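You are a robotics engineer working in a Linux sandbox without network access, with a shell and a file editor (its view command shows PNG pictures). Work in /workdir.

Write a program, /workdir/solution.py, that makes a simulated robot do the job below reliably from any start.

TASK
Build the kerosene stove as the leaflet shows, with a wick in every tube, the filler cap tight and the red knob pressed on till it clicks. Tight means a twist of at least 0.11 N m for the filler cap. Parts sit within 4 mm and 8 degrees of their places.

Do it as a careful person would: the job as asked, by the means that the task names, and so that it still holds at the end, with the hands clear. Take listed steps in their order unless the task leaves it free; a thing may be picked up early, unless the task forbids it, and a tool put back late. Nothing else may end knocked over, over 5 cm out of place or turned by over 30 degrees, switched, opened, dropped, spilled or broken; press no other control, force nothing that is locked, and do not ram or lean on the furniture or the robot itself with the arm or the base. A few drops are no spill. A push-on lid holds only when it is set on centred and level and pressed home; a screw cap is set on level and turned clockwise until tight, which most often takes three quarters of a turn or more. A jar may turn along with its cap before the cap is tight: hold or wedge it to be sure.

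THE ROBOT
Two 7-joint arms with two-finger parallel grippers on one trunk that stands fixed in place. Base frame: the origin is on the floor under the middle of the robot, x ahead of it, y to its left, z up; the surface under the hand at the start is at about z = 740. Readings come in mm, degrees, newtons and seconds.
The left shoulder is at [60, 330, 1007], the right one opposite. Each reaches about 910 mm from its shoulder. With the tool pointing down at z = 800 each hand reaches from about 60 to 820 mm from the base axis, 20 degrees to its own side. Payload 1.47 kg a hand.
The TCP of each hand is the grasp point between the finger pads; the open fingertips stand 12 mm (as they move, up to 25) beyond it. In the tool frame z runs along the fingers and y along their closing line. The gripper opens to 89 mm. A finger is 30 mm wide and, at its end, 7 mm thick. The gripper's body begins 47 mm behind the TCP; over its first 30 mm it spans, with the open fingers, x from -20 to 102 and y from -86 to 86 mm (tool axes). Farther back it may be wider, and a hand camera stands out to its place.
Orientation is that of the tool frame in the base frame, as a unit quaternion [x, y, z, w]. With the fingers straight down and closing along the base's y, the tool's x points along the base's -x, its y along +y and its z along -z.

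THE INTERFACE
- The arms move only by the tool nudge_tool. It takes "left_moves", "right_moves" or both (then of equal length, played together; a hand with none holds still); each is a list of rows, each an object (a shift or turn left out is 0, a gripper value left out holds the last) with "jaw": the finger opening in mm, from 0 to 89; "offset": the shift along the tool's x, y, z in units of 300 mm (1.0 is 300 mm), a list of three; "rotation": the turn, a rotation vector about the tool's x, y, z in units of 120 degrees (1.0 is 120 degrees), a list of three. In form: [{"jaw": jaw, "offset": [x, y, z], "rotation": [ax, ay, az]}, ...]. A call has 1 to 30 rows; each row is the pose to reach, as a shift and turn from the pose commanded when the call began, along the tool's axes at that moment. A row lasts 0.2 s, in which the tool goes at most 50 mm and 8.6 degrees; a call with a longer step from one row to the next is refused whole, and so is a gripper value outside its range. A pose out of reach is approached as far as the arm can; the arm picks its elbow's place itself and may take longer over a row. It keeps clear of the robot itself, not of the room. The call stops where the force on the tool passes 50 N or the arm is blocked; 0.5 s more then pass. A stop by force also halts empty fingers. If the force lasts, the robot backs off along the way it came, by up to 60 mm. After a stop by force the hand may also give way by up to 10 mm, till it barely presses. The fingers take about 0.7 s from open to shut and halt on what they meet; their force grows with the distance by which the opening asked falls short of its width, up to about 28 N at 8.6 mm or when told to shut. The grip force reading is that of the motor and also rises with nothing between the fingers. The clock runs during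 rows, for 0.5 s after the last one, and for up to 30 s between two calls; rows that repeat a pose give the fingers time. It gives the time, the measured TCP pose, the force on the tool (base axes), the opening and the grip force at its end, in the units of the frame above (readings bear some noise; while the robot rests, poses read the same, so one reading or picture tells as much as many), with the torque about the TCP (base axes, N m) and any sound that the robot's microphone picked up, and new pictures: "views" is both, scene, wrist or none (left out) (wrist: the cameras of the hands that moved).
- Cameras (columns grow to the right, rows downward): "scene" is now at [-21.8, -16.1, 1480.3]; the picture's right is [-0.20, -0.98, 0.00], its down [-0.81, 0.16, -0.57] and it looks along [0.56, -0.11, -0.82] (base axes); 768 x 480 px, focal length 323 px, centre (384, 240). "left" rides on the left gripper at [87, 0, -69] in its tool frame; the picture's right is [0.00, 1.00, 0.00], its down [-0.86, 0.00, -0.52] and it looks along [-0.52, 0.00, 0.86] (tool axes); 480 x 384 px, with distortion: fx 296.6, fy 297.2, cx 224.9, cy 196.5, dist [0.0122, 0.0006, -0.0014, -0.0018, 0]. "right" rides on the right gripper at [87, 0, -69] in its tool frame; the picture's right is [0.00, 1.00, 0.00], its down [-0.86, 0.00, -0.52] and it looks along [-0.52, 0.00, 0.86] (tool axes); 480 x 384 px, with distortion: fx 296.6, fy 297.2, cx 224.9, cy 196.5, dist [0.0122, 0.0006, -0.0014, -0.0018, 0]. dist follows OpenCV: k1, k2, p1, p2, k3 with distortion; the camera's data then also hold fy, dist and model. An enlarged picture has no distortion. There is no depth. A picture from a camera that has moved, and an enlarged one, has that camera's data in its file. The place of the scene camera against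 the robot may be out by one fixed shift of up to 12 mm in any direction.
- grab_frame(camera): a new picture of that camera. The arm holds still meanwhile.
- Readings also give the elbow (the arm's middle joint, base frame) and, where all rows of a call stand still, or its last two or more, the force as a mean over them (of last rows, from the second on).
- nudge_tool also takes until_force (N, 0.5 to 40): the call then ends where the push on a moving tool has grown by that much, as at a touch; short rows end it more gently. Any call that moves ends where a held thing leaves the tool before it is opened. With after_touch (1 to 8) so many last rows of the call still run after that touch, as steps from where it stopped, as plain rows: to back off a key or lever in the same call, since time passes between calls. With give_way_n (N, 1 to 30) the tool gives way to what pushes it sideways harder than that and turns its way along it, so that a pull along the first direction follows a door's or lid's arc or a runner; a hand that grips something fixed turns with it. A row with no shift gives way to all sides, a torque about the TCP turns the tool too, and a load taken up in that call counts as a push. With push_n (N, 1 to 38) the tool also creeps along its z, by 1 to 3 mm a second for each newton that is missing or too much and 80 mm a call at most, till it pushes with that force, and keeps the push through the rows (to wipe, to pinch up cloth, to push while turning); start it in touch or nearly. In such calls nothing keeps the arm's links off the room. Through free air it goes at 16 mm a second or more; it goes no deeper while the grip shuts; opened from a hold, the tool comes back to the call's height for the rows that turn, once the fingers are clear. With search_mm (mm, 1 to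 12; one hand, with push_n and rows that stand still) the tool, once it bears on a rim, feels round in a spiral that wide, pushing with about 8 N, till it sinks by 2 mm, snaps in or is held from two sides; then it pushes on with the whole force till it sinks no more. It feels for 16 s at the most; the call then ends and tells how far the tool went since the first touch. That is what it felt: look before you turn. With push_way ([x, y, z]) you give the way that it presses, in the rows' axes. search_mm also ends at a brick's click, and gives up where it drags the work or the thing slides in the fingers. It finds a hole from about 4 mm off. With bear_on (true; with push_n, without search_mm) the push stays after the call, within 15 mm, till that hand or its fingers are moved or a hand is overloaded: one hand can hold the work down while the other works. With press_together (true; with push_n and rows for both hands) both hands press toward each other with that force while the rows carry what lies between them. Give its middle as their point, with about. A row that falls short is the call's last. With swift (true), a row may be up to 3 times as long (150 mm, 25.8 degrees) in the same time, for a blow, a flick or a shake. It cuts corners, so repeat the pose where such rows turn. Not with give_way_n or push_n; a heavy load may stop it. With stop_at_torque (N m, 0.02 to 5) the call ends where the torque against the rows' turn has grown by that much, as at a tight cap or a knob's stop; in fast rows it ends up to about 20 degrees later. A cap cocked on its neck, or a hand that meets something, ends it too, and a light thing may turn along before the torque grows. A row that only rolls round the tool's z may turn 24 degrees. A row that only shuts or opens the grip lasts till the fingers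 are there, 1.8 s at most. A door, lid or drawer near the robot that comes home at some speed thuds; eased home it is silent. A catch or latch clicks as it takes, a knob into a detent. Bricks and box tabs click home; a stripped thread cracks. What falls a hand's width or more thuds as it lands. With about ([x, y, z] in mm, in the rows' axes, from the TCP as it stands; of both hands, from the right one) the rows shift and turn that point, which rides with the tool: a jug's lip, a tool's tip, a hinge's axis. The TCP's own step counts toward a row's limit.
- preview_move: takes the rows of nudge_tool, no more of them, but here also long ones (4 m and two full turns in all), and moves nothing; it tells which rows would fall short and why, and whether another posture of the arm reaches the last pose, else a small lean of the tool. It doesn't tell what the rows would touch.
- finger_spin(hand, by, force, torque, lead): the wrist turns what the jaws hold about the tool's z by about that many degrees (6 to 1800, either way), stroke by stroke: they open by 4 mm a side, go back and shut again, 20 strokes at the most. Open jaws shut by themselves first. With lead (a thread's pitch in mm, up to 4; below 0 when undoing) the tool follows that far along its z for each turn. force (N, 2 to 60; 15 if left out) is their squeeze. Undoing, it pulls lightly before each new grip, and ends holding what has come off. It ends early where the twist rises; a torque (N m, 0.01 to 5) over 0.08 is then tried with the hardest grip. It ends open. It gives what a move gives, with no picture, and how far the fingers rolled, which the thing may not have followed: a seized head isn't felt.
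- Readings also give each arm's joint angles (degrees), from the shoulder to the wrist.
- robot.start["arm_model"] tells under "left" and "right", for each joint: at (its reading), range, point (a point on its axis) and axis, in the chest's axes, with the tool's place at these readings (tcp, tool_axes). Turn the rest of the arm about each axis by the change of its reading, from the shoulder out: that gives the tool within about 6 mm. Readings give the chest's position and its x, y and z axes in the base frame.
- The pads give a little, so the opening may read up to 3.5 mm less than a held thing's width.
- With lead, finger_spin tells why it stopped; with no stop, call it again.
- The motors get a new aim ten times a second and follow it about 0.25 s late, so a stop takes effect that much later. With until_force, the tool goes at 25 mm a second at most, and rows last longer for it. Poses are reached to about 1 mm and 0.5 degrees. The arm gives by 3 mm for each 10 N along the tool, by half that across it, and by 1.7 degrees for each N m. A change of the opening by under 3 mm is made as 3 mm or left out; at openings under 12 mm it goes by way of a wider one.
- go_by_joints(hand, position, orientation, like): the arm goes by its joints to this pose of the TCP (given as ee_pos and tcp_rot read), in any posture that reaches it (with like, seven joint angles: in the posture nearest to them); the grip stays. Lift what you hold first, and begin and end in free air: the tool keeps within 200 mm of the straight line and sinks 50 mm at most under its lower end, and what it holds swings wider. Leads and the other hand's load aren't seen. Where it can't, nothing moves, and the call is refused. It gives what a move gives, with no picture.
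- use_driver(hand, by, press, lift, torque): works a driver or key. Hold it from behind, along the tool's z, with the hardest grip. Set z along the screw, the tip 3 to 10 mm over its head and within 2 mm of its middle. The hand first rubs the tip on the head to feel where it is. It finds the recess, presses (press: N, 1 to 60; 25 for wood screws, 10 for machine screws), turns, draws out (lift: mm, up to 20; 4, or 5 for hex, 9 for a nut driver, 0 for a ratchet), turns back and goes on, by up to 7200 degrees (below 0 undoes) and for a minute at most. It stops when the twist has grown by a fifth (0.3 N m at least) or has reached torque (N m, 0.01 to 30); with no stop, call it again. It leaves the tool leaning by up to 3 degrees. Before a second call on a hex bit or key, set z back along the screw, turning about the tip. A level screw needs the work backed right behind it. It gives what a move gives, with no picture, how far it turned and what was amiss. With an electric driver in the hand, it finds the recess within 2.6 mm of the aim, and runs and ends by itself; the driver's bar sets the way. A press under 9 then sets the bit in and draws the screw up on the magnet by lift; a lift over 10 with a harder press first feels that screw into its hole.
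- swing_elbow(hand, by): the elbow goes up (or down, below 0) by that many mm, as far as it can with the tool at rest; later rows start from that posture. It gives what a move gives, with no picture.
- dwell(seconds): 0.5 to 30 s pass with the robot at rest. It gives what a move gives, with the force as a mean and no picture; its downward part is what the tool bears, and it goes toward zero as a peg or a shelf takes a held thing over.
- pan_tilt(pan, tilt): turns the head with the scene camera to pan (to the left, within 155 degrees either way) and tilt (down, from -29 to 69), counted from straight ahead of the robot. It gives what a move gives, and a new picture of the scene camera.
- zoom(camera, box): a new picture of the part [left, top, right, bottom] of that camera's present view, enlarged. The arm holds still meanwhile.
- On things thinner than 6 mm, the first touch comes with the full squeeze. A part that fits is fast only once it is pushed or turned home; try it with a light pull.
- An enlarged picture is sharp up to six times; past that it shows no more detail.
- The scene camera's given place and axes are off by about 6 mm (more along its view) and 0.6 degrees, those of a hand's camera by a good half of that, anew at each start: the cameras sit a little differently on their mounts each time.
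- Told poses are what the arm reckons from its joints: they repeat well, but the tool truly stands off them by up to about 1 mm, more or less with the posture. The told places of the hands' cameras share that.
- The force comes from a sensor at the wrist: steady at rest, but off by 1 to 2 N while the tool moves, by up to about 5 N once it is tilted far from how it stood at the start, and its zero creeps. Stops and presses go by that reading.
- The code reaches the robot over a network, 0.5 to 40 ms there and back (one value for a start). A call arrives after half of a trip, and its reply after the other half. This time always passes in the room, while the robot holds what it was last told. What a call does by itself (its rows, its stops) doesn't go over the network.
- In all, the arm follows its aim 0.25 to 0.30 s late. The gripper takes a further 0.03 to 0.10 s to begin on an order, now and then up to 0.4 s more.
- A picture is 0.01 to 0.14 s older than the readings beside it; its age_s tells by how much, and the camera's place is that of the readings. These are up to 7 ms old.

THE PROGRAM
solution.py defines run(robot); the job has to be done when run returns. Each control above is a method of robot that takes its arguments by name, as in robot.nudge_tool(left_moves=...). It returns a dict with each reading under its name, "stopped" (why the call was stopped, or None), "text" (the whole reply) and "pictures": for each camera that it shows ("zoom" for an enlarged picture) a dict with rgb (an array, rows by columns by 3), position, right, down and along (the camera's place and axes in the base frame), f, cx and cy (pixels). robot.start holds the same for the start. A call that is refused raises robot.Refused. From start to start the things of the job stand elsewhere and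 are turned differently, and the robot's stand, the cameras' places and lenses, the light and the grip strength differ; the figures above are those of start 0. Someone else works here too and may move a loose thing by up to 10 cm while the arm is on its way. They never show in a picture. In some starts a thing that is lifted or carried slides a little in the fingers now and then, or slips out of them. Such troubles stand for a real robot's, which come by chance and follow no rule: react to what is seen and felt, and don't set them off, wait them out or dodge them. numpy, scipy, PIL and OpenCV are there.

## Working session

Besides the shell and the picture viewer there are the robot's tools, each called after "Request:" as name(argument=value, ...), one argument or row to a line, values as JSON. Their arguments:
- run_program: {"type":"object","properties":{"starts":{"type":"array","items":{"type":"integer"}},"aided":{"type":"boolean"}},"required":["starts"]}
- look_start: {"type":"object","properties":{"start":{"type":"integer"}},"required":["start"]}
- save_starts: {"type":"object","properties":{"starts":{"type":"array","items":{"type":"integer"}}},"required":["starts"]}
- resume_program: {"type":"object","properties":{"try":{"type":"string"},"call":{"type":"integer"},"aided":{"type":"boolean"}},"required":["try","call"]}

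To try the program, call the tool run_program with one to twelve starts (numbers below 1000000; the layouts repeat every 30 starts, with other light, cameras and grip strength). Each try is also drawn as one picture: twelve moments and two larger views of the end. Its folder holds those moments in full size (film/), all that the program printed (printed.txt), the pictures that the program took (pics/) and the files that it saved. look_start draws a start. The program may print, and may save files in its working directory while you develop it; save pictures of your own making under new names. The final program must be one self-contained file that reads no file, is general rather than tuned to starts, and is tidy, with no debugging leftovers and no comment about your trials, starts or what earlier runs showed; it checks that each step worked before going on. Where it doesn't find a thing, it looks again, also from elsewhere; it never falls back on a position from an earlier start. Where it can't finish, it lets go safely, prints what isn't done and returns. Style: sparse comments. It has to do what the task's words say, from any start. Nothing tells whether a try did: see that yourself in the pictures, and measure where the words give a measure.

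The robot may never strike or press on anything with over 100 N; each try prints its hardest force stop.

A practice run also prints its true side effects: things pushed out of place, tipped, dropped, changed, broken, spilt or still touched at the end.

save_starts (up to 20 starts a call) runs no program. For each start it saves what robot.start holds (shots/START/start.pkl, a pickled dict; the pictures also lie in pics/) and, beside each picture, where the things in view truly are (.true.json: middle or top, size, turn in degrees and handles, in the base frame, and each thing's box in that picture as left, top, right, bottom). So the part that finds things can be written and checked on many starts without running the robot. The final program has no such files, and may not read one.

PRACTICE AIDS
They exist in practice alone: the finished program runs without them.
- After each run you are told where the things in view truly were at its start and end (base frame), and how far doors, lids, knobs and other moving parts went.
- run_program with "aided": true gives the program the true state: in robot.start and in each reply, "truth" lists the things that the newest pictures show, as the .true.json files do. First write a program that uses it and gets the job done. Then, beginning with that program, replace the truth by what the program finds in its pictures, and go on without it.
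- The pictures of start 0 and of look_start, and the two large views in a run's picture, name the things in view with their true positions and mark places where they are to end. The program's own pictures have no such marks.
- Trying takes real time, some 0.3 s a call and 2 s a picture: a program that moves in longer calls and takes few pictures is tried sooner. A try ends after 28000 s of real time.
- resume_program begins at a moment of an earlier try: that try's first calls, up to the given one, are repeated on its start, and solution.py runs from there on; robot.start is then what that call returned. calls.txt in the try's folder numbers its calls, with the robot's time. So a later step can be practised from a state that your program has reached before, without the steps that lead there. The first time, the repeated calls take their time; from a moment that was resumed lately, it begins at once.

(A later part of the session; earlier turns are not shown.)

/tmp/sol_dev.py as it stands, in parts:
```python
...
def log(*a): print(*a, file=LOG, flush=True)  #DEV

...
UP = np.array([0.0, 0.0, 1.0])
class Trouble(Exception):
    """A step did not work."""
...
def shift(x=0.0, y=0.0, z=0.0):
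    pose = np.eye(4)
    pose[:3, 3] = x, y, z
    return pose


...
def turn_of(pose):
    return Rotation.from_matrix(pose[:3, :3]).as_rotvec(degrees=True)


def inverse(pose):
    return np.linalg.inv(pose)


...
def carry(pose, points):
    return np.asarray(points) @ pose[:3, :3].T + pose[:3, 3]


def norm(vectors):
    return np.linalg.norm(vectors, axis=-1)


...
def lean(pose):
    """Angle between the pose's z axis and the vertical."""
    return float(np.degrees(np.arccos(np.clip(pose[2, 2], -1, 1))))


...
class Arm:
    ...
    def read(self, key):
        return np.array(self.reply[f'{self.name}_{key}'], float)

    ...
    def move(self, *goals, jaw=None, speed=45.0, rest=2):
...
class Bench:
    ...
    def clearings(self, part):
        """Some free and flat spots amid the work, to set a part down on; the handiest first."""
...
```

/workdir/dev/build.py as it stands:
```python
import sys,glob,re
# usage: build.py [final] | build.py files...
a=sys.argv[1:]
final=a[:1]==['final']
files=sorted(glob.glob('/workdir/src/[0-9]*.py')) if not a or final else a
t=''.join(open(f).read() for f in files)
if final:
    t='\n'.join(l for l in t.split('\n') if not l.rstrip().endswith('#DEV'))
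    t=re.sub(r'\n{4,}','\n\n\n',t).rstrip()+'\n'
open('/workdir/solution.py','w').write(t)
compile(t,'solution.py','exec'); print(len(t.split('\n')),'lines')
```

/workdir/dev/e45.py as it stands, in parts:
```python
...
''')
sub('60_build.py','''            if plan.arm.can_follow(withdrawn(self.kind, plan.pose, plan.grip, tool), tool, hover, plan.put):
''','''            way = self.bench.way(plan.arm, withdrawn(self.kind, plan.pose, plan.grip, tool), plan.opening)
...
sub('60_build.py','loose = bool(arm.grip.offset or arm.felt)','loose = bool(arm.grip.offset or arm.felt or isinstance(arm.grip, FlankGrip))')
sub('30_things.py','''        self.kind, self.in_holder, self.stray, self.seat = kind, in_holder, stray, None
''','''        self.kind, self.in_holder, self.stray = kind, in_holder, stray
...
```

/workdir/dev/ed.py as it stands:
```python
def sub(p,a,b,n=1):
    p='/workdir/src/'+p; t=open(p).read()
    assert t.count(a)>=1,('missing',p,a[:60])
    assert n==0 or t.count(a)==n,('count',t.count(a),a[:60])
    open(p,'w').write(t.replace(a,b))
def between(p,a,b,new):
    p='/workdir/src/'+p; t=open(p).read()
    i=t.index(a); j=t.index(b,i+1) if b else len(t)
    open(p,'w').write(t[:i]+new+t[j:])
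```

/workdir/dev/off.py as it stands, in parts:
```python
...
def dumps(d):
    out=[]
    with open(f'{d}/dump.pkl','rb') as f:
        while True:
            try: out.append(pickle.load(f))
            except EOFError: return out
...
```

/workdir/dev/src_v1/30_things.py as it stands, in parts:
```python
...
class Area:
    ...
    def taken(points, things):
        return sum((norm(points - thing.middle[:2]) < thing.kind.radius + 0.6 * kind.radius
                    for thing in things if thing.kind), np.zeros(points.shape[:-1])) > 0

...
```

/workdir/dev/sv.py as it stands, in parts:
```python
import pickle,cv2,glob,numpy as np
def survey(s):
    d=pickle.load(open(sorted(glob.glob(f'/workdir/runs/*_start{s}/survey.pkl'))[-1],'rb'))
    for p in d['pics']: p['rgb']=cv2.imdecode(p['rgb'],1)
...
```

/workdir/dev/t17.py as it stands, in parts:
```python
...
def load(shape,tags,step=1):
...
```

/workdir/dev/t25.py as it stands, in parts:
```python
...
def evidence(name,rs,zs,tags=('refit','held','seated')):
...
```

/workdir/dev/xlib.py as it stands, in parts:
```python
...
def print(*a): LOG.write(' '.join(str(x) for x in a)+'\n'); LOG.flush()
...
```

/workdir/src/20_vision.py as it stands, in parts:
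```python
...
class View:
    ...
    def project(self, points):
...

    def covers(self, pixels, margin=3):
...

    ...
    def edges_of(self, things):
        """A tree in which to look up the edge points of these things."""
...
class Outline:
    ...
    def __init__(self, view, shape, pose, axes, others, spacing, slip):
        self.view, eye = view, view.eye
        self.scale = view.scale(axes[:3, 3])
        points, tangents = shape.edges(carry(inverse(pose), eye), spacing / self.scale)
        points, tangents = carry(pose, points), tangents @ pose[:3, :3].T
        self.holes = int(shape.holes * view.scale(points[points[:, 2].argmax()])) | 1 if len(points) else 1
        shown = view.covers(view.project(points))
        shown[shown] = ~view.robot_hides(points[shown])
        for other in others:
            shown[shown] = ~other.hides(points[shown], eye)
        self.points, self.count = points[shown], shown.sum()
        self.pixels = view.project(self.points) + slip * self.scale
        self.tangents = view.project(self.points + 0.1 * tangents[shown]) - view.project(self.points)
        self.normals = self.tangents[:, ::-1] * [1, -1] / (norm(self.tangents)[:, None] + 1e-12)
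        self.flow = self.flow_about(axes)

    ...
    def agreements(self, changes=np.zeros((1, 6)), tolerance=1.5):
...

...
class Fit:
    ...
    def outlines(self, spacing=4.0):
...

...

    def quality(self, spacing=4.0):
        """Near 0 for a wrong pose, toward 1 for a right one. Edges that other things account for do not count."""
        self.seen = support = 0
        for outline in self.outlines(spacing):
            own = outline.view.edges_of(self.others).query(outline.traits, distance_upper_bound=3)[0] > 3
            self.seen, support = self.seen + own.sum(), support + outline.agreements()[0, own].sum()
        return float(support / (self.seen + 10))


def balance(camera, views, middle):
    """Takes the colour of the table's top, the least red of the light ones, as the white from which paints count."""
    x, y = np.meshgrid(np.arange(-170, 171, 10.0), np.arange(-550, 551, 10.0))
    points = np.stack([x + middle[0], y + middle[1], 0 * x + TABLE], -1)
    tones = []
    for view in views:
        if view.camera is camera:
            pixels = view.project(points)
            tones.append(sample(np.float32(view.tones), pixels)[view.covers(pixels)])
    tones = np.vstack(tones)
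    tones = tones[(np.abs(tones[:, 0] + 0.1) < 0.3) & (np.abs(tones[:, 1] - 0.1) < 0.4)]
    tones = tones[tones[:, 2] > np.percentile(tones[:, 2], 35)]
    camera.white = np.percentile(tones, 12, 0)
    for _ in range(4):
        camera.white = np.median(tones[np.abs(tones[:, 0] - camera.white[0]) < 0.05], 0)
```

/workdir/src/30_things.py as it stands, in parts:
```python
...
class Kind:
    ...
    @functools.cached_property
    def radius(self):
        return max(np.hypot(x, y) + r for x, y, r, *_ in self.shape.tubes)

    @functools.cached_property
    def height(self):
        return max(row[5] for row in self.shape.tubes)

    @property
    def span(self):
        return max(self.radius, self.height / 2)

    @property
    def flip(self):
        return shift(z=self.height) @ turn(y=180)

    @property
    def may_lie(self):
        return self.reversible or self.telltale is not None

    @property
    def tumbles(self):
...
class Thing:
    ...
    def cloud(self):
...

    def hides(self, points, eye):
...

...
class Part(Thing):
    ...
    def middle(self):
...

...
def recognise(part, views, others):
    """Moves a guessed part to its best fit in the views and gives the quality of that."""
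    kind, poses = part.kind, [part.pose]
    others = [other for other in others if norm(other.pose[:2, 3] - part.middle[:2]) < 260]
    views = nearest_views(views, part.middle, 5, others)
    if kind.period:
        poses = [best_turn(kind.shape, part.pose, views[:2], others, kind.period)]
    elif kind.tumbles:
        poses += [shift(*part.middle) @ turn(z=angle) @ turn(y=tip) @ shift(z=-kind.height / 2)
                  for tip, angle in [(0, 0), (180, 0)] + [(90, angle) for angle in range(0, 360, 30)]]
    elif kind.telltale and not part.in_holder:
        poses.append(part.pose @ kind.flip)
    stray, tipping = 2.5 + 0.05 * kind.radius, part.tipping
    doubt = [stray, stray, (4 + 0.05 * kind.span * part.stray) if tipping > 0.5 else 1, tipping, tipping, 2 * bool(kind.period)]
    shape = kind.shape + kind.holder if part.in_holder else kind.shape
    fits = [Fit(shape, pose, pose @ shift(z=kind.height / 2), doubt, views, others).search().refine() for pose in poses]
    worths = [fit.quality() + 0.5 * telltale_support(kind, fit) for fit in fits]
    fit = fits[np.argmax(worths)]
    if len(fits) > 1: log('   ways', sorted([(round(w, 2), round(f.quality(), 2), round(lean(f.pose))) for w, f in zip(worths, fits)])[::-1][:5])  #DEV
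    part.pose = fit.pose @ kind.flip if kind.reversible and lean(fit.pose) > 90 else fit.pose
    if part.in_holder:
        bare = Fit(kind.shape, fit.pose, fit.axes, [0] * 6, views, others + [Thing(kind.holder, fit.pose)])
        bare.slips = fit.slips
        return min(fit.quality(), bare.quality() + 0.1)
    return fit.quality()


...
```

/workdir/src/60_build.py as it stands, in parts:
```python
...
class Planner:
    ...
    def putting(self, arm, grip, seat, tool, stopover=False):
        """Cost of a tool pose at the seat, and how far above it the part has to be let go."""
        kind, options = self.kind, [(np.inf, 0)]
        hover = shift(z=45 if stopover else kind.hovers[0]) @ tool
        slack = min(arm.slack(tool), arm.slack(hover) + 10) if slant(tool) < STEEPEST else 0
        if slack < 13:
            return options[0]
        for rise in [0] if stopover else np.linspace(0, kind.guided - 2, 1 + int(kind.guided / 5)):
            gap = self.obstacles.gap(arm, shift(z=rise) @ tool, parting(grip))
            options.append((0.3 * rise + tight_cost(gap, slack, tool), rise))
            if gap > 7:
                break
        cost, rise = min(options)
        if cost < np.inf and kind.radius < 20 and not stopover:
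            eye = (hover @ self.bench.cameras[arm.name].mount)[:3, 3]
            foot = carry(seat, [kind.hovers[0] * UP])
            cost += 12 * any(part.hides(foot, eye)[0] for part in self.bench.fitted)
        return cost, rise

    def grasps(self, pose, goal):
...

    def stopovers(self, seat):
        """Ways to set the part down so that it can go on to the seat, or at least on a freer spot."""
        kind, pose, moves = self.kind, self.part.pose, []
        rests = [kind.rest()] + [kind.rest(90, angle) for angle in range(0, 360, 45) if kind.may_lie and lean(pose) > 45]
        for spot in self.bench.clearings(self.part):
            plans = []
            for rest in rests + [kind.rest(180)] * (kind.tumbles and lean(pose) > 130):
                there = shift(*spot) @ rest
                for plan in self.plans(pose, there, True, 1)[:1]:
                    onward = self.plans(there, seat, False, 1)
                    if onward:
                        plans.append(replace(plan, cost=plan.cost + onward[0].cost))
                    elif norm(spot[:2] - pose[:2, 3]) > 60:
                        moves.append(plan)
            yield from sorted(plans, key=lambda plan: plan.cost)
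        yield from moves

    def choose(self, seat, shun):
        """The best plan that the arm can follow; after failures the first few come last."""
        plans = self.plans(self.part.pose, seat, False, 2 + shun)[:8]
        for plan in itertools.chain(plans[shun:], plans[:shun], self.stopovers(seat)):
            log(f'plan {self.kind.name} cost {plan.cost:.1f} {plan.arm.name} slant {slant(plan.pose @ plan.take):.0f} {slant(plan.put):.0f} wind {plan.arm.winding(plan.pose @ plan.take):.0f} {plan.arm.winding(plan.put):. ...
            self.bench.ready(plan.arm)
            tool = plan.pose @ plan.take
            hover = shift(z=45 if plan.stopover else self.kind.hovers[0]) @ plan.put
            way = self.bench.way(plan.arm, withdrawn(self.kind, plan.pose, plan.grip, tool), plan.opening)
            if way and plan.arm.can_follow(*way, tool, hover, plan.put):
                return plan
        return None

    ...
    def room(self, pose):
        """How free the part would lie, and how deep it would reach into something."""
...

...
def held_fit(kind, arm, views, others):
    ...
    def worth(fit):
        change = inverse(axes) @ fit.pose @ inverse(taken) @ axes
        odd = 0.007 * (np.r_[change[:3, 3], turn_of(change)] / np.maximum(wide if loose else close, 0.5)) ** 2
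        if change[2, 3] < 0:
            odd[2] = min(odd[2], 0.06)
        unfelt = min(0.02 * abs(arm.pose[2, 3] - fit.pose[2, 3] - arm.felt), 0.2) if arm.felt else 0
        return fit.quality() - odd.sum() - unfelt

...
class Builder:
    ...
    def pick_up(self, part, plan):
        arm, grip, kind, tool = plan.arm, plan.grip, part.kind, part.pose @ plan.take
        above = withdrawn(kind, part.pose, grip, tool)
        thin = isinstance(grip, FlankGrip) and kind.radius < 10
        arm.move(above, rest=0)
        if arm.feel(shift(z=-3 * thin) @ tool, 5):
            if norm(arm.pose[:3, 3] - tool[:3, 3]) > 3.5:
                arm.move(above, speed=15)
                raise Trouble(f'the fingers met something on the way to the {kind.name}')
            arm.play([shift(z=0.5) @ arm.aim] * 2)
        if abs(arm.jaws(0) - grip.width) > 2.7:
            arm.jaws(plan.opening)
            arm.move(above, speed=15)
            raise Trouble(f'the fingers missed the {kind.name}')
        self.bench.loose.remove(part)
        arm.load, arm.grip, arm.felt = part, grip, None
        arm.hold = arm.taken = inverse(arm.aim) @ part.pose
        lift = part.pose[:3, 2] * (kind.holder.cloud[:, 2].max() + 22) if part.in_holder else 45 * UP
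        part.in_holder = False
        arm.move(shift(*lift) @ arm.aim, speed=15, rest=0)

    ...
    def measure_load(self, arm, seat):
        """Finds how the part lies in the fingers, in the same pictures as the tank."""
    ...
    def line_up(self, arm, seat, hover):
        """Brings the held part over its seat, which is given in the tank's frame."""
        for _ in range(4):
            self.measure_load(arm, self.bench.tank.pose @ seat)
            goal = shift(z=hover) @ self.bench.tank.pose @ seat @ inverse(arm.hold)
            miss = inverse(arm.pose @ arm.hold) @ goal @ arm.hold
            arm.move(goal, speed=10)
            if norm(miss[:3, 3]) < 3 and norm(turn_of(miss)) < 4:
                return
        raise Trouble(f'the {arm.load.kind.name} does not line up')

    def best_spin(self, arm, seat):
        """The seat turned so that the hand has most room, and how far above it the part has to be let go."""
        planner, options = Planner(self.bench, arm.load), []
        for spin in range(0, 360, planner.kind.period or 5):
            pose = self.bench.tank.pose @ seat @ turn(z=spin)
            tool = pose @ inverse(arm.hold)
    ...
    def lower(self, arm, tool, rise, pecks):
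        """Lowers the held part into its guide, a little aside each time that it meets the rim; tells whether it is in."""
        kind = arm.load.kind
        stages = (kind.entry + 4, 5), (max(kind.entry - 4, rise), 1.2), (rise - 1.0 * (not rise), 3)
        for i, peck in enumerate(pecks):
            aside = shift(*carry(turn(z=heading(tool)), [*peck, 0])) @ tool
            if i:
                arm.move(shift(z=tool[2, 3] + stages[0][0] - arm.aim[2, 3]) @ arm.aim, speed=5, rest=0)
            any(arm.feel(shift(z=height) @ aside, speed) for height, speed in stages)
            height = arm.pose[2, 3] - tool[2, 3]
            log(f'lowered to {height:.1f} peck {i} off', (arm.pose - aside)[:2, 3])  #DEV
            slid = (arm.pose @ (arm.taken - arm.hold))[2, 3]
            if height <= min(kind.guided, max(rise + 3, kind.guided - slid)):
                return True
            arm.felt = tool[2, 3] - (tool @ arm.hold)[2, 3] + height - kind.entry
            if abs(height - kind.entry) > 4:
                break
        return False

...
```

View /workdir/view/a.png

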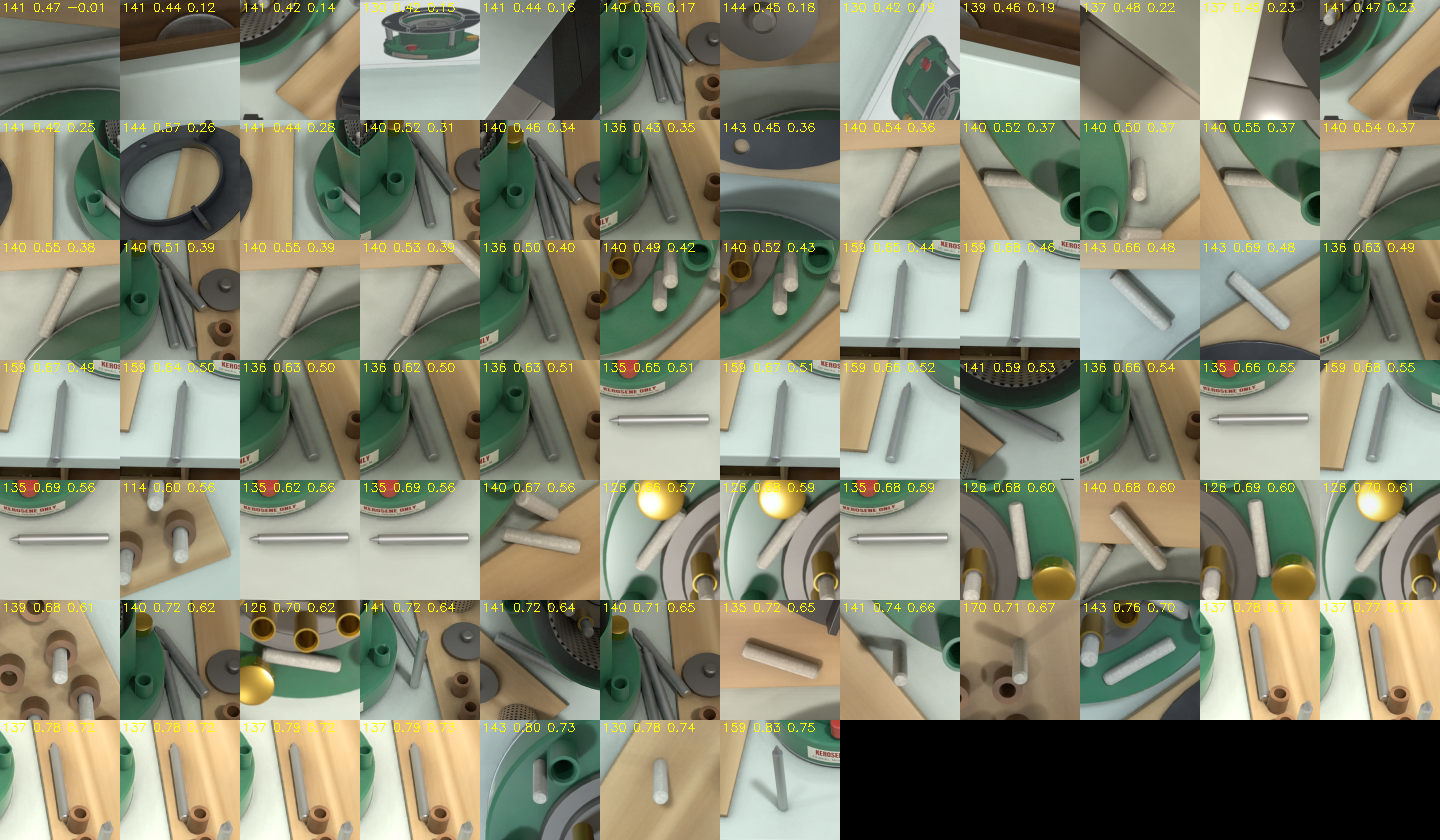

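```bash
cd /workdir && cat dev/t29.py; python3 - <<'E'
import sys; sys.path.insert(0,'dev')
from ed import *
between('20_vision.py','    def quality(self, spacing=4.0):','def balance(','''    def evidence(self, spacing=4.0):
        """For each view the edge points that no other thing accounts for, and the support for them."""
        for outline in self.outlines(spacing):
            own = outline.view.edges_of(self.others).query(outline.traits, distance_upper_bound=3)[0] > 3
            yield outline.view, outline.pixels[own], outline.agreements()[0, own]

    def quality(self, spacing=4.0):
        """Near 0 for a wrong pose, toward 1 for a right one."""
        support = np.concatenate([[]] + [support for *_, support in self.evidence(spacing)])
        self.seen = len(support)
        return float(support.sum() / (self.seen + 10))

    def weaker_side(self):
        """The quality on the worse side of the axis; low for a rod that is fitted to some single edge."""
        total = seen = 0
        for view, pixels, support in self.evidence():
            foot, top = view.project(carry(self.pose, np.outer([0, 50], UP)))
            left = (pixels - foot) @ ((top - foot)[::-1] * [1, -1]) > 0
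            total += len(support) * min((support[side].sum() + 1) / (side.sum() + 3) for side in (left, ~left))
            seen += len(support)
        return float(total / (seen + 1))


''')
sub('30_things.py','''        return min(fit.quality(), bare.quality() + 0.1)
    return fit.quality()
''','''        return min(fit.quality(), bare.quality() + 0.1)
    return min(fit.quality(), fit.weaker_side() + 0.13) if kind.holder else fit.quality()
''')
sub('20_vision.py','''        shown = view.covers(view.project(points))
''','''        across = norm(np.cross(tangents, points - eye)) / norm(points - eye)
        shown = np.diff(np.floor(np.cumsum(np.minimum(1, 2 * across))), prepend=0) > 0
        shown &= view.covers(view.project(points))
''')
E
sed -n '/^class Shape/,/^TANK/p' src/10_shapes.py; grep -n "^LEG\|^WICK" -A1 src/10_shapes.py; grep -n "def between" -A8 dev/ed.py
```

```text
exec(open('/workdir/dev/off.py').read())
import multiprocessing as mp, types
cv2.setNumThreads(1)
def log(*a): pass
NAME={'WICK':'wick','LEG':'leg','KNOB':'red knob','CAP':'filler cap','SPREADER':'flame spreader','INNER':'inner sleeve'}
def job(run):
    D=[r for t,r in dumps(rundir(run)) if t=='fit']
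    first={b['n'] for a,b in zip(D,D[1:]) if a['tag']=='refit' and b['tag']=='held' and b['shape'] in sys.argv[1].split(',')}
    out=[]
    for r in fits(run,lambda r:r['n'] in first):
        v=r['views'][0]; tool=v.hands[v.camera.name=='right'][0]; row=[]
        for up in (0,9):
            arm=types.SimpleNamespace(pose=tool,felt=None,grip=types.SimpleNamespace(offset=0))
            arm.hold=arm.taken=inverse(tool)@shift(z=up)@r['before']
            f=held_fit(KINDS[NAME[r['shape']]],arm,r['views'],r['others'])
            ax=shift(*r['before'][:3,3])@turn(z=heading(tool)); ch=inverse(ax)@f.pose@inverse(r['before'])@ax
            row+=[*ch[:3,3],turn_of(ch)[1],f.quality()]
        out.append([int(run.split('start')[1]),r['n']]+row)
    return out
with mp.Pool(2) as p: R=np.array(sum(p.map(job,[d[5:] for d in sorted(glob.glob('runs/02[23]_*'))]),[]))
print(len(R),'med',np.median(R,0)[2:],'\nsd',R.std(0)[2:])
for x in R:
    if np.hypot(*x[2:4])>3 or abs(x[4])>2.5 or abs(x[9])>3 or np.hypot(*x[7:9])>3.5: print(x.round(1))
class Shape:
    """Upright tubes (x, y, radius, bore, bottom, top) and the edges that show in a picture:
    rims (x, y, radius, z), the sides of walls (x, y, radius, bottom, top) and lines (start, end).
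    Holes is the size of the dots on a perforated one."""

    def __init__(self, tubes=(), rims=(), walls=(), lines=(), holes=0.0):
        self.tubes, self.rims, self.walls, self.lines = list(tubes), list(rims), list(walls), list(lines)
        self.holes = holes

    def __add__(self, other):
        return Shape(self.tubes + other.tubes, self.rims + other.rims, self.walls + other.walls,
                     self.lines + other.lines)

    def around(self, radius, angles):
        """Copies of a round shape on a circle."""
        spots = [polar(radius, angle) for angle in angles]
        return Shape(*([spot + row[2:] for spot in spots for row in rows]
                       for rows in (self.tubes, self.rims, self.walls)))

    def moved(self, x, y, z):
        """A round shape in another place."""
        return Shape([(x, y, r, bore, bottom + z, top + z) for _, _, r, bore, bottom, top in self.tubes],
                     [(x, y, r, height + z) for _, _, r, height in self.rims],
                     [(x, y, r, bottom + z, top + z) for _, _, r, bottom, top in self.walls])

    def edges(self, eye, spacing):
        """Points and tangents of the edges that the shape does not hide from the eye."""
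        def count(length, least):
            return int(np.clip(length / spacing, least, 90))

        curves = [circle(x, y, r, z, count(2 * np.pi * r, 8)) for x, y, r, z in self.rims]
        curves += [segment(a, b, count(norm(np.subtract(a, b)), 1)) for a, b in self.lines]
        for x, y, r, bottom, top in self.walls:
            toward = np.degrees(np.arctan2(eye[1] - y, eye[0] - x))
            half = np.degrees(np.arccos(min(1, r / np.hypot(eye[0] - x, eye[1] - y))))
            for dx, dy in (polar(r, toward + half), polar(r, toward - half)):
                curves.append(segment((x + dx, y + dy, bottom), (x + dx, y + dy, top), count(top - bottom, 2)))
        points, tangents = (np.vstack(rows) for rows in zip(*curves))
        shown = ~self.hides(points, eye)
        return points[shown], tangents[shown]

    def hides(self, points, eye, grow=-0.2):
        if not self.tubes:
            return np.zeros(len(points), bool)
        x, y, radius, bore, bottom, top = np.array(self.tubes, float).T
        ray = eye - points
        length = norm(ray)[:, None]
        dx, dy, dz = (ray / length + 1e-9).T[..., None]
        px, py, pz = points[:, :1] - x, points[:, 1:2] - y, points[:, 2:]
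        low, high = np.sort([(bottom - grow - pz) / dz, (top + grow - pz) / dz], 0)
        low, high = np.maximum(low, 0), np.minimum(high, length)
        a, b, c = dx * dx + dy * dy, px * dx + py * dy, px * px + py * py

        def inside(r):
            root = np.sqrt(np.maximum(b * b - a * (c - r * r), 0))
            return np.maximum(np.minimum((root - b) / a, high) - np.maximum((-root - b) / a, low), 0)

        return (inside(radius + grow) - inside(np.maximum(bore - grow, 0)) * (bore > 0) > 0.3).any(1)

    def distance(self, points):
        if not self.tubes:
            return np.full(len(points), np.inf)
        x, y, radius, bore, bottom, top = np.array(self.tubes, float).T
        off = np.hypot(points[:, :1] - x, points[:, 1:2] - y)
        across = np.maximum(off - radius, np.where(bore > 0, bore - off, -np.inf))
        along = np.maximum(bottom - points[:, 2:], points[:, 2:] - top)
        return np.where((across > 0) & (along > 0), np.hypot(across, along), np.maximum(across, along)).min(1)

    def lowest(self, pose):
        ends = carry(pose, [[(x, y, bottom), (x, y, top)] for x, y, _, _, bottom, top in self.tubes])
        return (ends[..., 2].min(1) - np.array(self.tubes)[:, 2] * norm(pose[2, :2])).min()

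    def cloud(self):
        """Points on the surface, for keeping clear of it."""
        rings = [segment(a, b, int(norm(np.subtract(a, b)) / 6) + 1)[0] for a, b in self.lines]
        for x, y, radius, bore, bottom, top in self.tubes:
            profile = [(r, top) for r in np.arange(radius, bore - 0.1, -9)] + [(bore, top)]
            profile += [(radius, z) for z in np.arange(top - 12, bottom, -12)] + [(radius, bottom)] * (bottom == 0)
            rings += [circle(x, y, r, z, int(np.clip(2.5 * r, 1, 20 + 0.8 * r)))[0] for r, z in profile]
        return np.vstack(rings)


def tube(radius, bottom, top, bore=0.0, rims=(), wall=None):
    return Shape([(0, 0, radius, bore, bottom, top)], [(0, 0) + rim for rim in rims],
                 [(0, 0, radius) + wall] if wall else [])


def sleeve(radius, height, wall, holes=0.0):
    bore = radius - wall
    rims = [(0, 0, r, z) for r in (radius, bore) for z in (height, 0)]
    return Shape([(0, 0, radius, bore, 0, height)], rims, [(0, 0, radius, 0, height)], holes=holes)


def fins(angles):
    shape = Shape()
    for angle in angles:
        corners = carry(turn(z=angle), [[69.5, -3, 26], [103.3, -3, 26], [103.3, 3, 26], [69.5, 3, 26]])
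        shape += Shape(lines=zip(corners, np.roll(corners, 1, 0)))
        for radius in range(72, 103, 4):
            shape += tube(2.8, 0, 26).around(radius, [angle])
    return shape


WICK_CIRCLE, RIM_CIRCLE = 44.0, 94.0
TUBE_ANGLES, SOCKET_ANGLES, NECK_ANGLE = range(0, 360, 36), (60, 180, 300), 120

TANK = (tube(110.5, 0, 52, rims=[(111.2, 52)]) + tube(107, 52, 55) + tube(68.3, 55, 63, rims=[(68.3, 63)])
119:WICK_CIRCLE, RIM_CIRCLE = 44.0, 94.0
120-TUBE_ANGLES, SOCKET_ANGLES, NECK_ANGLE = range(0, 360, 36), (60, 180, 300), 120
--
134:WICK = tube(5, 0, 52.4, rims=[(4.4, 52.4), (4.9, 2)], wall=(2, 51))
135:WICK_HOLDER = tube(11.2, 0, 18.4, rims=[(11.2, 18.4), (11.2, 0)], wall=(1, 17))
136:LEG_PIN = tube(7, 0, 125) + tube(3.9, 125, 131.5, wall=(126, 131.5)) + tube(1.5, 131.5, 138, rims=[(1.5, 138)])
137:LEG = LEG_PIN + Shape(rims=[(0, 0, 6.8, 125), (0, 0, 7, 1)], walls=[(0, 0, 7, 2, 124)])
138:LEG_HOLDER = tube(13.2, 0, 30, rims=[(13.2, 30), (13.2, 0)], wall=(1, 29))
139-INNER, OUTER, SHIELD = sleeve(31.5, 85, 2.5, 4.5), sleeve(58, 100, 2.5, 4.5), sleeve(73.5, 115, 2.3)
6:def between(p,a,b,new):
7-    p='/workdir/src/'+p; t=open(p).read()
8-    i=t.index(a); j=t.index(b,i+1) if b else len(t)
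9-    open(p,'w').write(t[:i]+new+t[j:])
```

```bash
cd /workdir && grep -n "def circle" -A12 src/10_shapes.py src/00_head.py | cut -c1-150; sed -i "s/glob.glob('runs\/02\[23\]_\*')/glob.glob('runs\/02[2368]_*')/" dev/t29.py; time python3 dev/t29.py LEG 2>&1 | grep -v slides; cp src/20_vision.py /tmp/20_new.py; sed -i 's/np.minimum(1, 2 \* across)/np.minimum(1, 2000 * across)/' src/20_vision.py; python3 dev/t29.py LEG 2>&1 | grep -v slides; cp /tmp/20_new.py src/20_vision.py
```

```text
src/10_shapes.py:4:def circle(x, y, radius, z, count):
src/10_shapes.py-5-    angle = (np.arange(count) + 0.5) * 2 * np.pi / count
src/10_shapes.py-6-    cos, sin = np.cos(angle), np.sin(angle)
src/10_shapes.py-7-    return np.stack([x + radius * cos, y + radius * sin, z + 0 * cos], 1), np.stack([-sin, cos, 0 * cos], 1)
src/10_shapes.py-8-
src/10_shapes.py-9-
src/10_shapes.py-10-def segment(start, end, count):
src/10_shapes.py-11-    start, way = np.array(start, float), np.subtract(end, start)
src/10_shapes.py-12-    return start + np.outer((np.arange(count) + 0.5) / count, way), np.tile(way / norm(way), (count, 1))
src/10_shapes.py-13-
src/10_shapes.py-14-
src/10_shapes.py-15-class Shape:
src/10_shapes.py-16-    """Upright tubes (x, y, radius, bore, bottom, top) and the edges that show in a picture:
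77 med [ 0.16 -0.03 -0.75 -0.02  0.78  0.17 -0.02 -0.74  0.01  0.78] 
sd [1.06 0.56 3.24 0.31 0.05 0.85 0.57 2.79 0.32 0.06]
[121.  170.   -0.7  -0.2  -2.9  -0.3   0.8  -0.6  -0.2  -3.1  -0.2   0.8]
[121.  180.    0.5  -1.1  -2.5  -0.    0.7   0.6  -1.   -2.8   0.    0.7]
[123.  127.   -2.    0.6 -18.5   1.1   0.7  -1.7   0.5   9.    0.3   0.6]
[128.  133.   -1.6  -0.3   0.    0.5   0.7  -0.2  -0.4   3.3  -1.    0.7]
[132.  165.   -1.   -0.1  -0.1   0.1   0.7  -2.2  -0.1   7.6  -0.8   0.7]
[170.  137.   -2.5  -0.8 -20.4   1.    0.7  -1.6  -0.4   3.8   0.3   0.7]
[170.  160.   -1.3  -0.5  -1.5  -0.1   0.7  -0.5  -0.7  -3.2   0.3   0.7]
[173.  130.    0.6  -0.3  -3.8   0.4   0.7   0.9  -0.3  -4.6   0.6   0.7]
[149.  127.   -0.2  -1.   -1.2   0.2   0.7   0.7  -0.9  -3.9  -1.2   0.8]
[150.  134.    1.   -0.   -0.9  -0.4   0.8   0.6  -0.2   8.8  -0.1   0.8]
[151.  151.   -0.7  -1.1  -0.5   0.4   0.8  -1.2  -1.    3.    0.4   0.8]
[152.  137.   -4.6  -0.4  -0.7   0.9   0.6  -1.   -0.1   8.2  -1.1   0.7]
[159.  138.    2.9   0.2  -9.8  -0.8   0.7  -1.4   1.  -11.   -0.1   0.6]
77 med [ 0.18 -0.03 -0.71 -0.03  0.79  0.08 -0.03 -0.6   0.03  0.78] 
sd [0.85 0.57 3.26 0.31 0.05 0.97 0.69 3.29 0.28 0.06]
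[114.  143.   -0.8   0.1  -1.3  -0.1   0.7   0.1   0.1  -3.4   0.4   0.7]
[121.  170.   -0.7  -0.2  -2.9  -0.3   0.8  -0.7  -0.2  -3.   -0.2   0.8]
[121.  180.    0.5  -1.1  -2.5  -0.    0.7   0.6  -1.   -2.8   0.    0.7]
[123.  127.    0.9   0.7 -18.5  -0.2   0.8  -1.7   0.5   8.6  -0.    0.6]
[127.  130.    1.3   0.5  -2.1   0.2   0.7   1.7   0.5  -3.    0.5   0.7]
[128.  133.    0.4  -0.2   0.3  -0.5   0.6  -1.3  -0.3   7.5  -1.    0.7]
[132.  165.   -1.1  -0.    0.1   0.3   0.8  -2.   -0.    7.8   0.4   0.7]
[170.  137.   -2.8  -0.8 -20.4   1.1   0.7  -2.8  -0.2   7.5  -0.1   0.6]
[170.  160.   -1.3  -0.5  -1.5  -0.1   0.7  -0.5  -0.7  -3.2   0.3   0.7]
[173.  130.    0.6  -0.3  -3.8   0.4   0.7   0.8  -0.3  -4.3   0.6   0.7]
[145.  150.   -0.3  -0.9  -0.    0.1   0.6  -1.5  -3.6   7.7   0.1   0.6]
[147.  127.   -0.3   0.1  -0.6  -0.    0.8  -2.4   0.    9.    0.7   0.7]
[150.  134.    1.   -0.   -0.9  -0.4   0.8   0.6  -0.2   8.7  -0.1   0.8]
[151.  151.   -0.7  -1.1  -0.4   0.4   0.8  -1.3  -1.1   3.2   0.5   0.8]
[152.  137.    0.9  -0.1  -0.4  -1.5   0.7  -0.9  -0.1   8.3  -0.6   0.7]
[159.  138.   -1.5   0.8  -9.9  -0.1   0.7  -1.8   1.  -11.    0.    0.6]
real	1m35.582s
user	3m8.581s
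sys	0m0.335s
```

```bash
cd /workdir && cp /tmp/20_new.py src/20_vision.py && cat > dev/t45.py <<'E'
import re,glob,pickle,sys,numpy as np
sys.path.insert(0,'dev')
exec(open('/workdir/dev/off.py').read())
rows=[]
for d in sorted(glob.glob('runs/02[2368]_*')):
    L=open(d+'/log.txt').read()
    sl={int(n):s for s,n in re.findall(r'slides (.*)\n\s*fit(\d+) held',L)}
    D=[r for t,r in dumps(d) if t=='fit']
    for a,b in zip(D,D[1:]):
        if a['tag']=='refit' and b['tag']=='held' and b['shape']==sys.argv[1] and b['n'] in sl:
            eye=b['views'][0][1][:3,3]; top=carry(b['before'],globals()[b['shape']].cloud[:,2].max()*UP)
            ang=np.degrees(np.arccos((eye-top)[2]/norm(eye-top)))
            q=[x[0] for x in eval(sl[b['n']])][:5]
            rows.append((round(ang),d[14:],b['n'],q,round(max(q[1:])-q[0],2)))
for r in sorted(rows):
    if r[4]>float(sys.argv[2]): print(r)
print(np.unique([r[0] for r in rows],return_counts=True))
E
python3 dev/t45.py LEG 0.02;python3 dev/t45.py WICK 0.02
```

```text
(4, '159', 138, [0.53, 0.64, 0.47, 0.51, -0.09], 0.11)
(55, '173', 130, [0.62, 0.71, 0.67, 0.65, 0.65], 0.09)
(56, '149', 127, [0.74, 0.77, 0.66, 0.68, 0.69], 0.03)
(59, '127', 130, [0.63, 0.71, 0.63, 0.61, 0.7], 0.08)
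(59, '170', 137, [0.65, 0.62, 0.66, 0.68, 0.74], 0.09)
(array([ 4, 29, 41, 43, 54, 55, 56, 57, 58, 59, 60]), array([ 1,  1,  4,  3,  2,  7, 14,  9,  3, 13,  1]))
(36, '126', 58, [0.42, 0.48, 0.43, 0.21, 0.45], 0.06)
(36, '127', 75, [0.56, 0.5, 0.5, 0.39, 0.66], 0.1)
(47, '124', 51, [0.47, 0.5, 0.29, 0.31, 0.56], 0.09)
(48, '125', 30, [0.57, 0.54, 0.41, 0.4, 0.61], 0.04)
(48, '125', 58, [0.55, 0.49, 0.36, 0.35, 0.58], 0.03)
(48, '132', 37, [0.53, 0.55, 0.32, 0.36, 0.57], 0.04)
(48, '132', 47, [0.45, 0.39, 0.29, 0.3, 0.5], 0.05)
(48, '132', 61, [0.53, 0.58, 0.39, 0.4, 0.58], 0.05)
(49, '126', 44, [0.56, 0.44, 0.31, 0.38, 0.59], 0.03)
(49, '130', 69, [0.6, 0.58, 0.41, 0.37, 0.63], 0.03)
(50, '127', 89, [0.72, 0.65, 0.4, 0.45, 0.76], 0.04)
(50, '172', 52, [0.61, 0.65, 0.41, 0.34, 0.42], 0.04)
(51, '128', 57, [0.57, 0.55, 0.24, 0.37, 0.64], 0.07)
(array([17, 24, 26, 34, 35, 36, 37, 38, 46, 47, 48, 49, 50, 51, 60, 61, 69]), array([ 3,  2,  2,  6, 14,  9,  3,  2,  1, 24, 48, 39, 35, 28,  1,  1,  1]))
```

```bash
cd /workdir && python3 - <<'E'
import sys; sys.path.insert(0,'dev')
from ed import *
sub('60_build.py',"odd[2] = min(odd[2], 0.06)","odd[2] = min(odd[2], 0.13 if kind.slender else 0.06)")
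sub('30_things.py','''    @property
    def tumbles(self):''','''    @property
    def slender(self):
        return bool(self.radius < 10)

    @property
    def tumbles(self):''')
sub('30_things.py',"if kind.holder else fit.quality()","if kind.slender else fit.quality()")
sub('60_build.py',"isinstance(grip, FlankGrip) and kind.radius < 10","isinstance(grip, FlankGrip) and kind.slender")
sub('60_build.py','''            foot = carry(seat, [kind.hovers[0] * UP])
            cost += 12 * any(part.hides(foot, eye)[0] for part in self.bench.fitted)
''','''            foot = carry(seat, [kind.hovers[0] * UP])
            end_on = kind.slender and norm(eye[:2] - foot[0, :2]) < 25
            cost += 12 * any(part.hides(foot, eye)[0] for part in self.bench.fitted) + 8 * end_on
''')
sub('60_build.py','''        """Brings the held part over its seat, which is given in the tank's frame."""
        for _ in range(4):
            self.measure_load(arm, self.bench.tank.pose @ seat)
            goal = shift(z=hover) @ self.bench.tank.pose @ seat @ inverse(arm.hold)
            miss = inverse(arm.pose @ arm.hold) @ goal @ arm.hold
            arm.move(goal, speed=10)
            if norm(miss[:3, 3]) < 3 and norm(turn_of(miss)) < 4:
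                return
        raise Trouble(f'the {arm.load.kind.name} does not line up')
''','''        """Brings the held part over its seat, which is given in the tank's frame.
        Where the pictures keep disagreeing, a part held by its middle counts as it was taken."""
        tank = self.bench.tank
        for _ in range(4):
            self.measure_load(arm, tank.pose @ seat)
            goal = shift(z=hover) @ tank.pose @ seat @ inverse(arm.hold)
            miss = inverse(arm.pose @ arm.hold) @ goal @ arm.hold
            arm.move(goal, speed=10)
            if norm(miss[:3, 3]) < 3 and norm(turn_of(miss)) < 4:
                return
        if arm.grip.offset:
            raise Trouble(f'the {arm.load.kind.name} does not line up')
        arm.hold = arm.taken
        arm.move(shift(z=hover + 15) @ tank.pose @ seat @ inverse(arm.hold), speed=10)
''')
sub('60_build.py','''            slid = (arm.pose @ (arm.taken - arm.hold))[2, 3]
            if height <= min(kind.guided, max(rise + 3, kind.guided - slid)):
''','''            slid, inside = (arm.pose @ (arm.taken - arm.hold))[2, 3], max(kind.guided, kind.entry - 7)
            if height <= min(inside, max(rise + 3, inside - slid)):
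''')
between('60_build.py','    def stopovers(self, seat):','    def choose(','''    def stopovers(self, seat):
        """Ways to set the part down so that it can go on to the seat, or be stood up, or at least has more room."""
        kind, pose, others = self.kind, self.part.pose, []
        rests = [kind.rest()] + [kind.rest(90, angle) for angle in range(0, 360, 45) if kind.may_lie and lean(pose) > 45]
        for spot in self.bench.clearings(self.part):
            plans = []
            for rest in rests + [kind.rest(180)] * (kind.tumbles and lean(pose) > 130):
                there = shift(*spot) @ rest
                for plan in self.plans(pose, there, True, 1)[:1]:
                    others.append((plan, spot, there))
                    plans += [replace(plan, cost=plan.cost + onward.cost) for onward in self.plans(there, seat, False, 1)[:1]]
            yield from sorted(plans, key=lambda plan: plan.cost)
        others.sort(key=lambda other: other[0].cost)
        for plan, spot, there in others:
            upright = shift(*spot) @ rests[0]
            if lean(there) > 45 and self.plans(upright, seat, False, 1) and self.plans(there, upright, True, 1):
                yield plan
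        yield from (plan for plan, spot, _ in others if norm(spot[:2] - self.part.middle[:2]) > 60)

''')
E
cat dev/t33.py | head -40; grep -n "leg go [34]" runs/028_start159/log.txt; awk '$2>1025 && $2<1030 || $2>1620 && $2<1626' runs/028_start159/calls.txt; cat dev/p_drop.py | head -30
```

```text
exec(open('/workdir/dev/off.py').read())
import types
np.set_printoptions(precision=1,suppress=True)
def log(*a): pass
def bench_of(run,idx=-1):
    d=rundir(run); ns=[n for t,n in dumps(d) if t=='bench']
    b,vs=list(notes(run))[0]
    n=ns[idx]
    class R: start={f'{h}_{k}':v for h in('left','right') for k,v in (('ee_pos',[330,370,1150]),('tcp_rot',[0,1,0,0]))}
    b.arms=[Arm(R,'left'),Arm(R,'right')]
    for a in b.arms: a.aim=a.home
    b.map_ground(vs)
    first=list(notes(run))
    b.tank=Part(STOVE,n['tank']); b.loose,b.fitted,b.fixtures=(things_of(n[g]) for g in ('loose','fitted','fixtures'))
    for t in b.fixtures:
        if t.shape is LEAFLET_BULK: t.__class__=Leaflet
    b.bounds=ConvexHull(np.vstack([b.tank.cloud]+[t.pose[:3,3] for t in b.fixtures if t.shape is not LEAFLET_BULK]+[t.middle for t in b.loose]+[b.boards])[:,:2]).equations
    return b
if __name__=='__main__':
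    run,name,count=sys.argv[1],sys.argv[2],int(sys.argv[3])
    b=bench_of(run,int(sys.argv[4]) if len(sys.argv)>4 else -1); kind=KINDS[name]
    B=Builder.__new__(Builder); B.bench=b
    b.loose=[p for p in b.loose if p.kind is not kind or p.pose[2,2]>.9]
    seat=b.tank.pose@B.free_seats(kind)[0]
    rng=np.random.default_rng(1); ob=b.obstacles(); tree=cKDTree(b.boards[:,:2]); done=0
    print('fitted',[p.kind.name for p in b.fitted])
    while done<count:
        mode=rng.choice(['wall','edge','shelf'] if name=='wick' else ['wall','edge'])
        a=rng.uniform(150,330); c=b.tank.pose[:2,3]
        if mode=='wall': xy=c+polar(111.2+kind.radius+rng.choice([0,0,8,20]),a); z=TABLE; ang=a+rng.choice([90,-90])
        elif mode=='shelf': xy=c+polar(68.3+kind.radius+rng.choice([0,0,8,20]),a); z=TABLE+55; ang=a+rng.choice([90,-90])
        else:
            p=c+polar(rng.uniform(130,260),a); d,i=tree.query(p)
            if not 25<d<50: continue
            n=(p-b.boards[i,:2])/d; xy=b.boards[i,:2]+n*(kind.radius-3+rng.choice([0,0,6])); z=TABLE; ang=np.degrees(np.arctan2(n[1],n[0]))+rng.choice([90,-90])
        part=Part(kind,shift(*xy,z)@kind.rest(90,ang),stray=True)
        if kind.shape.distance(carry(inverse(part.pose),ob.points)).min()<-1: continue
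        if mode=='wall' and ob.rooms(kind,part.pose)[1].min()<-4: continue
        done+=1; t=time.time(); story=[]
        for step in range(4):
1027:==== leg go 3 t 1211 cpu 161
1259:==== leg go 4 t 1623 cpu 294
657 1025.4 s nudge_tool
658 1027.3 s nudge_tool
659 1027.3 s zoom
660 1027.3 s zoom
661 1029.5 s preview_move
662 1029.5 s preview_move
663 1029.6 s preview_move
988 1621.4 s nudge_tool
989 1623.3 s nudge_tool


_dice = [None]
_play = Arm.play
_dropped = {}
CHANCE = {'wick': 0.25, 'leg': 0.35, 'red knob': 0.3, 'filler cap': 0.3}
def _faulty(self, poses, jaw=None, **options):
    part = self.load
    if _dice[0] is None:
        _dice[0] = np.random.default_rng(int(self.robot.start['pictures']['scene']['rgb'].sum()) % 100000)
    if part is not None and not options and jaw is None and len(poses) > 3 and not np.allclose(poses[0], poses[-1], atol=0.5):
        if id(part) not in _dropped:
            _dropped[id(part)] = [part, _dice[0].integers(2, 18) if _dice[0].random() < CHANCE.get(part.kind.name, 0.4) and sum(p.kind is part.kind and n == -2 for p, n in _dropped.values()) < min(part.kind.count, 3) else -1]
        k = _dropped[id(part)][1]
        if k >= len(poses):
            _dropped[id(part)][1] -= len(poses)
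        elif k >= 0:
            _dropped[id(part)][1] = -2
            rows = self.rows(poses[:k + 2]); width = self.width
            for r in rows[max(k - 1, 0):]: r['jaw'] = max(width + 5, 12)
            self.reply = self.robot.nudge_tool(**{f'{self.name}_moves': rows}); self.aim = self.pose
            log('#### dropped', part.kind.name, (self.pose @ self.hold)[:3, 3])
            if self.jaws(0) > 1.5: log('#### still held')
            raise Trouble('still held after the drop')
    return _play(self, poses, jaw, **options)
Arm.play = _faulty
```

```bash
cd /workdir && python3 dev/build.py && python3 -c "import solution" && wc solution.py src/*.py && ls runs | tail -20
```

```text
2321 lines
  2320  14142 116850 solution.py
    93    281   2293 src/00_head.py
    26    270   2264 src/05_dev.py
   196   1521  10364 src/10_shapes.py
   334   1978  17035 src/20_vision.py
   413   2607  20268 src/30_things.py
   207   1130   9674 src/40_arm.py
   401   2390  21174 src/50_bench.py
   650   3965  33778 src/60_build.py
  4640  28284 233700 total
024_start139
025_start140
025_start141
025_start142
025_start143
026_start170
026_start171
026_start172
026_start173
027_start170
028_start144
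028_start145
028_start146
028_start147
028_start148
028_start149
028_start150
028_start151
028_start152
028_start159
```

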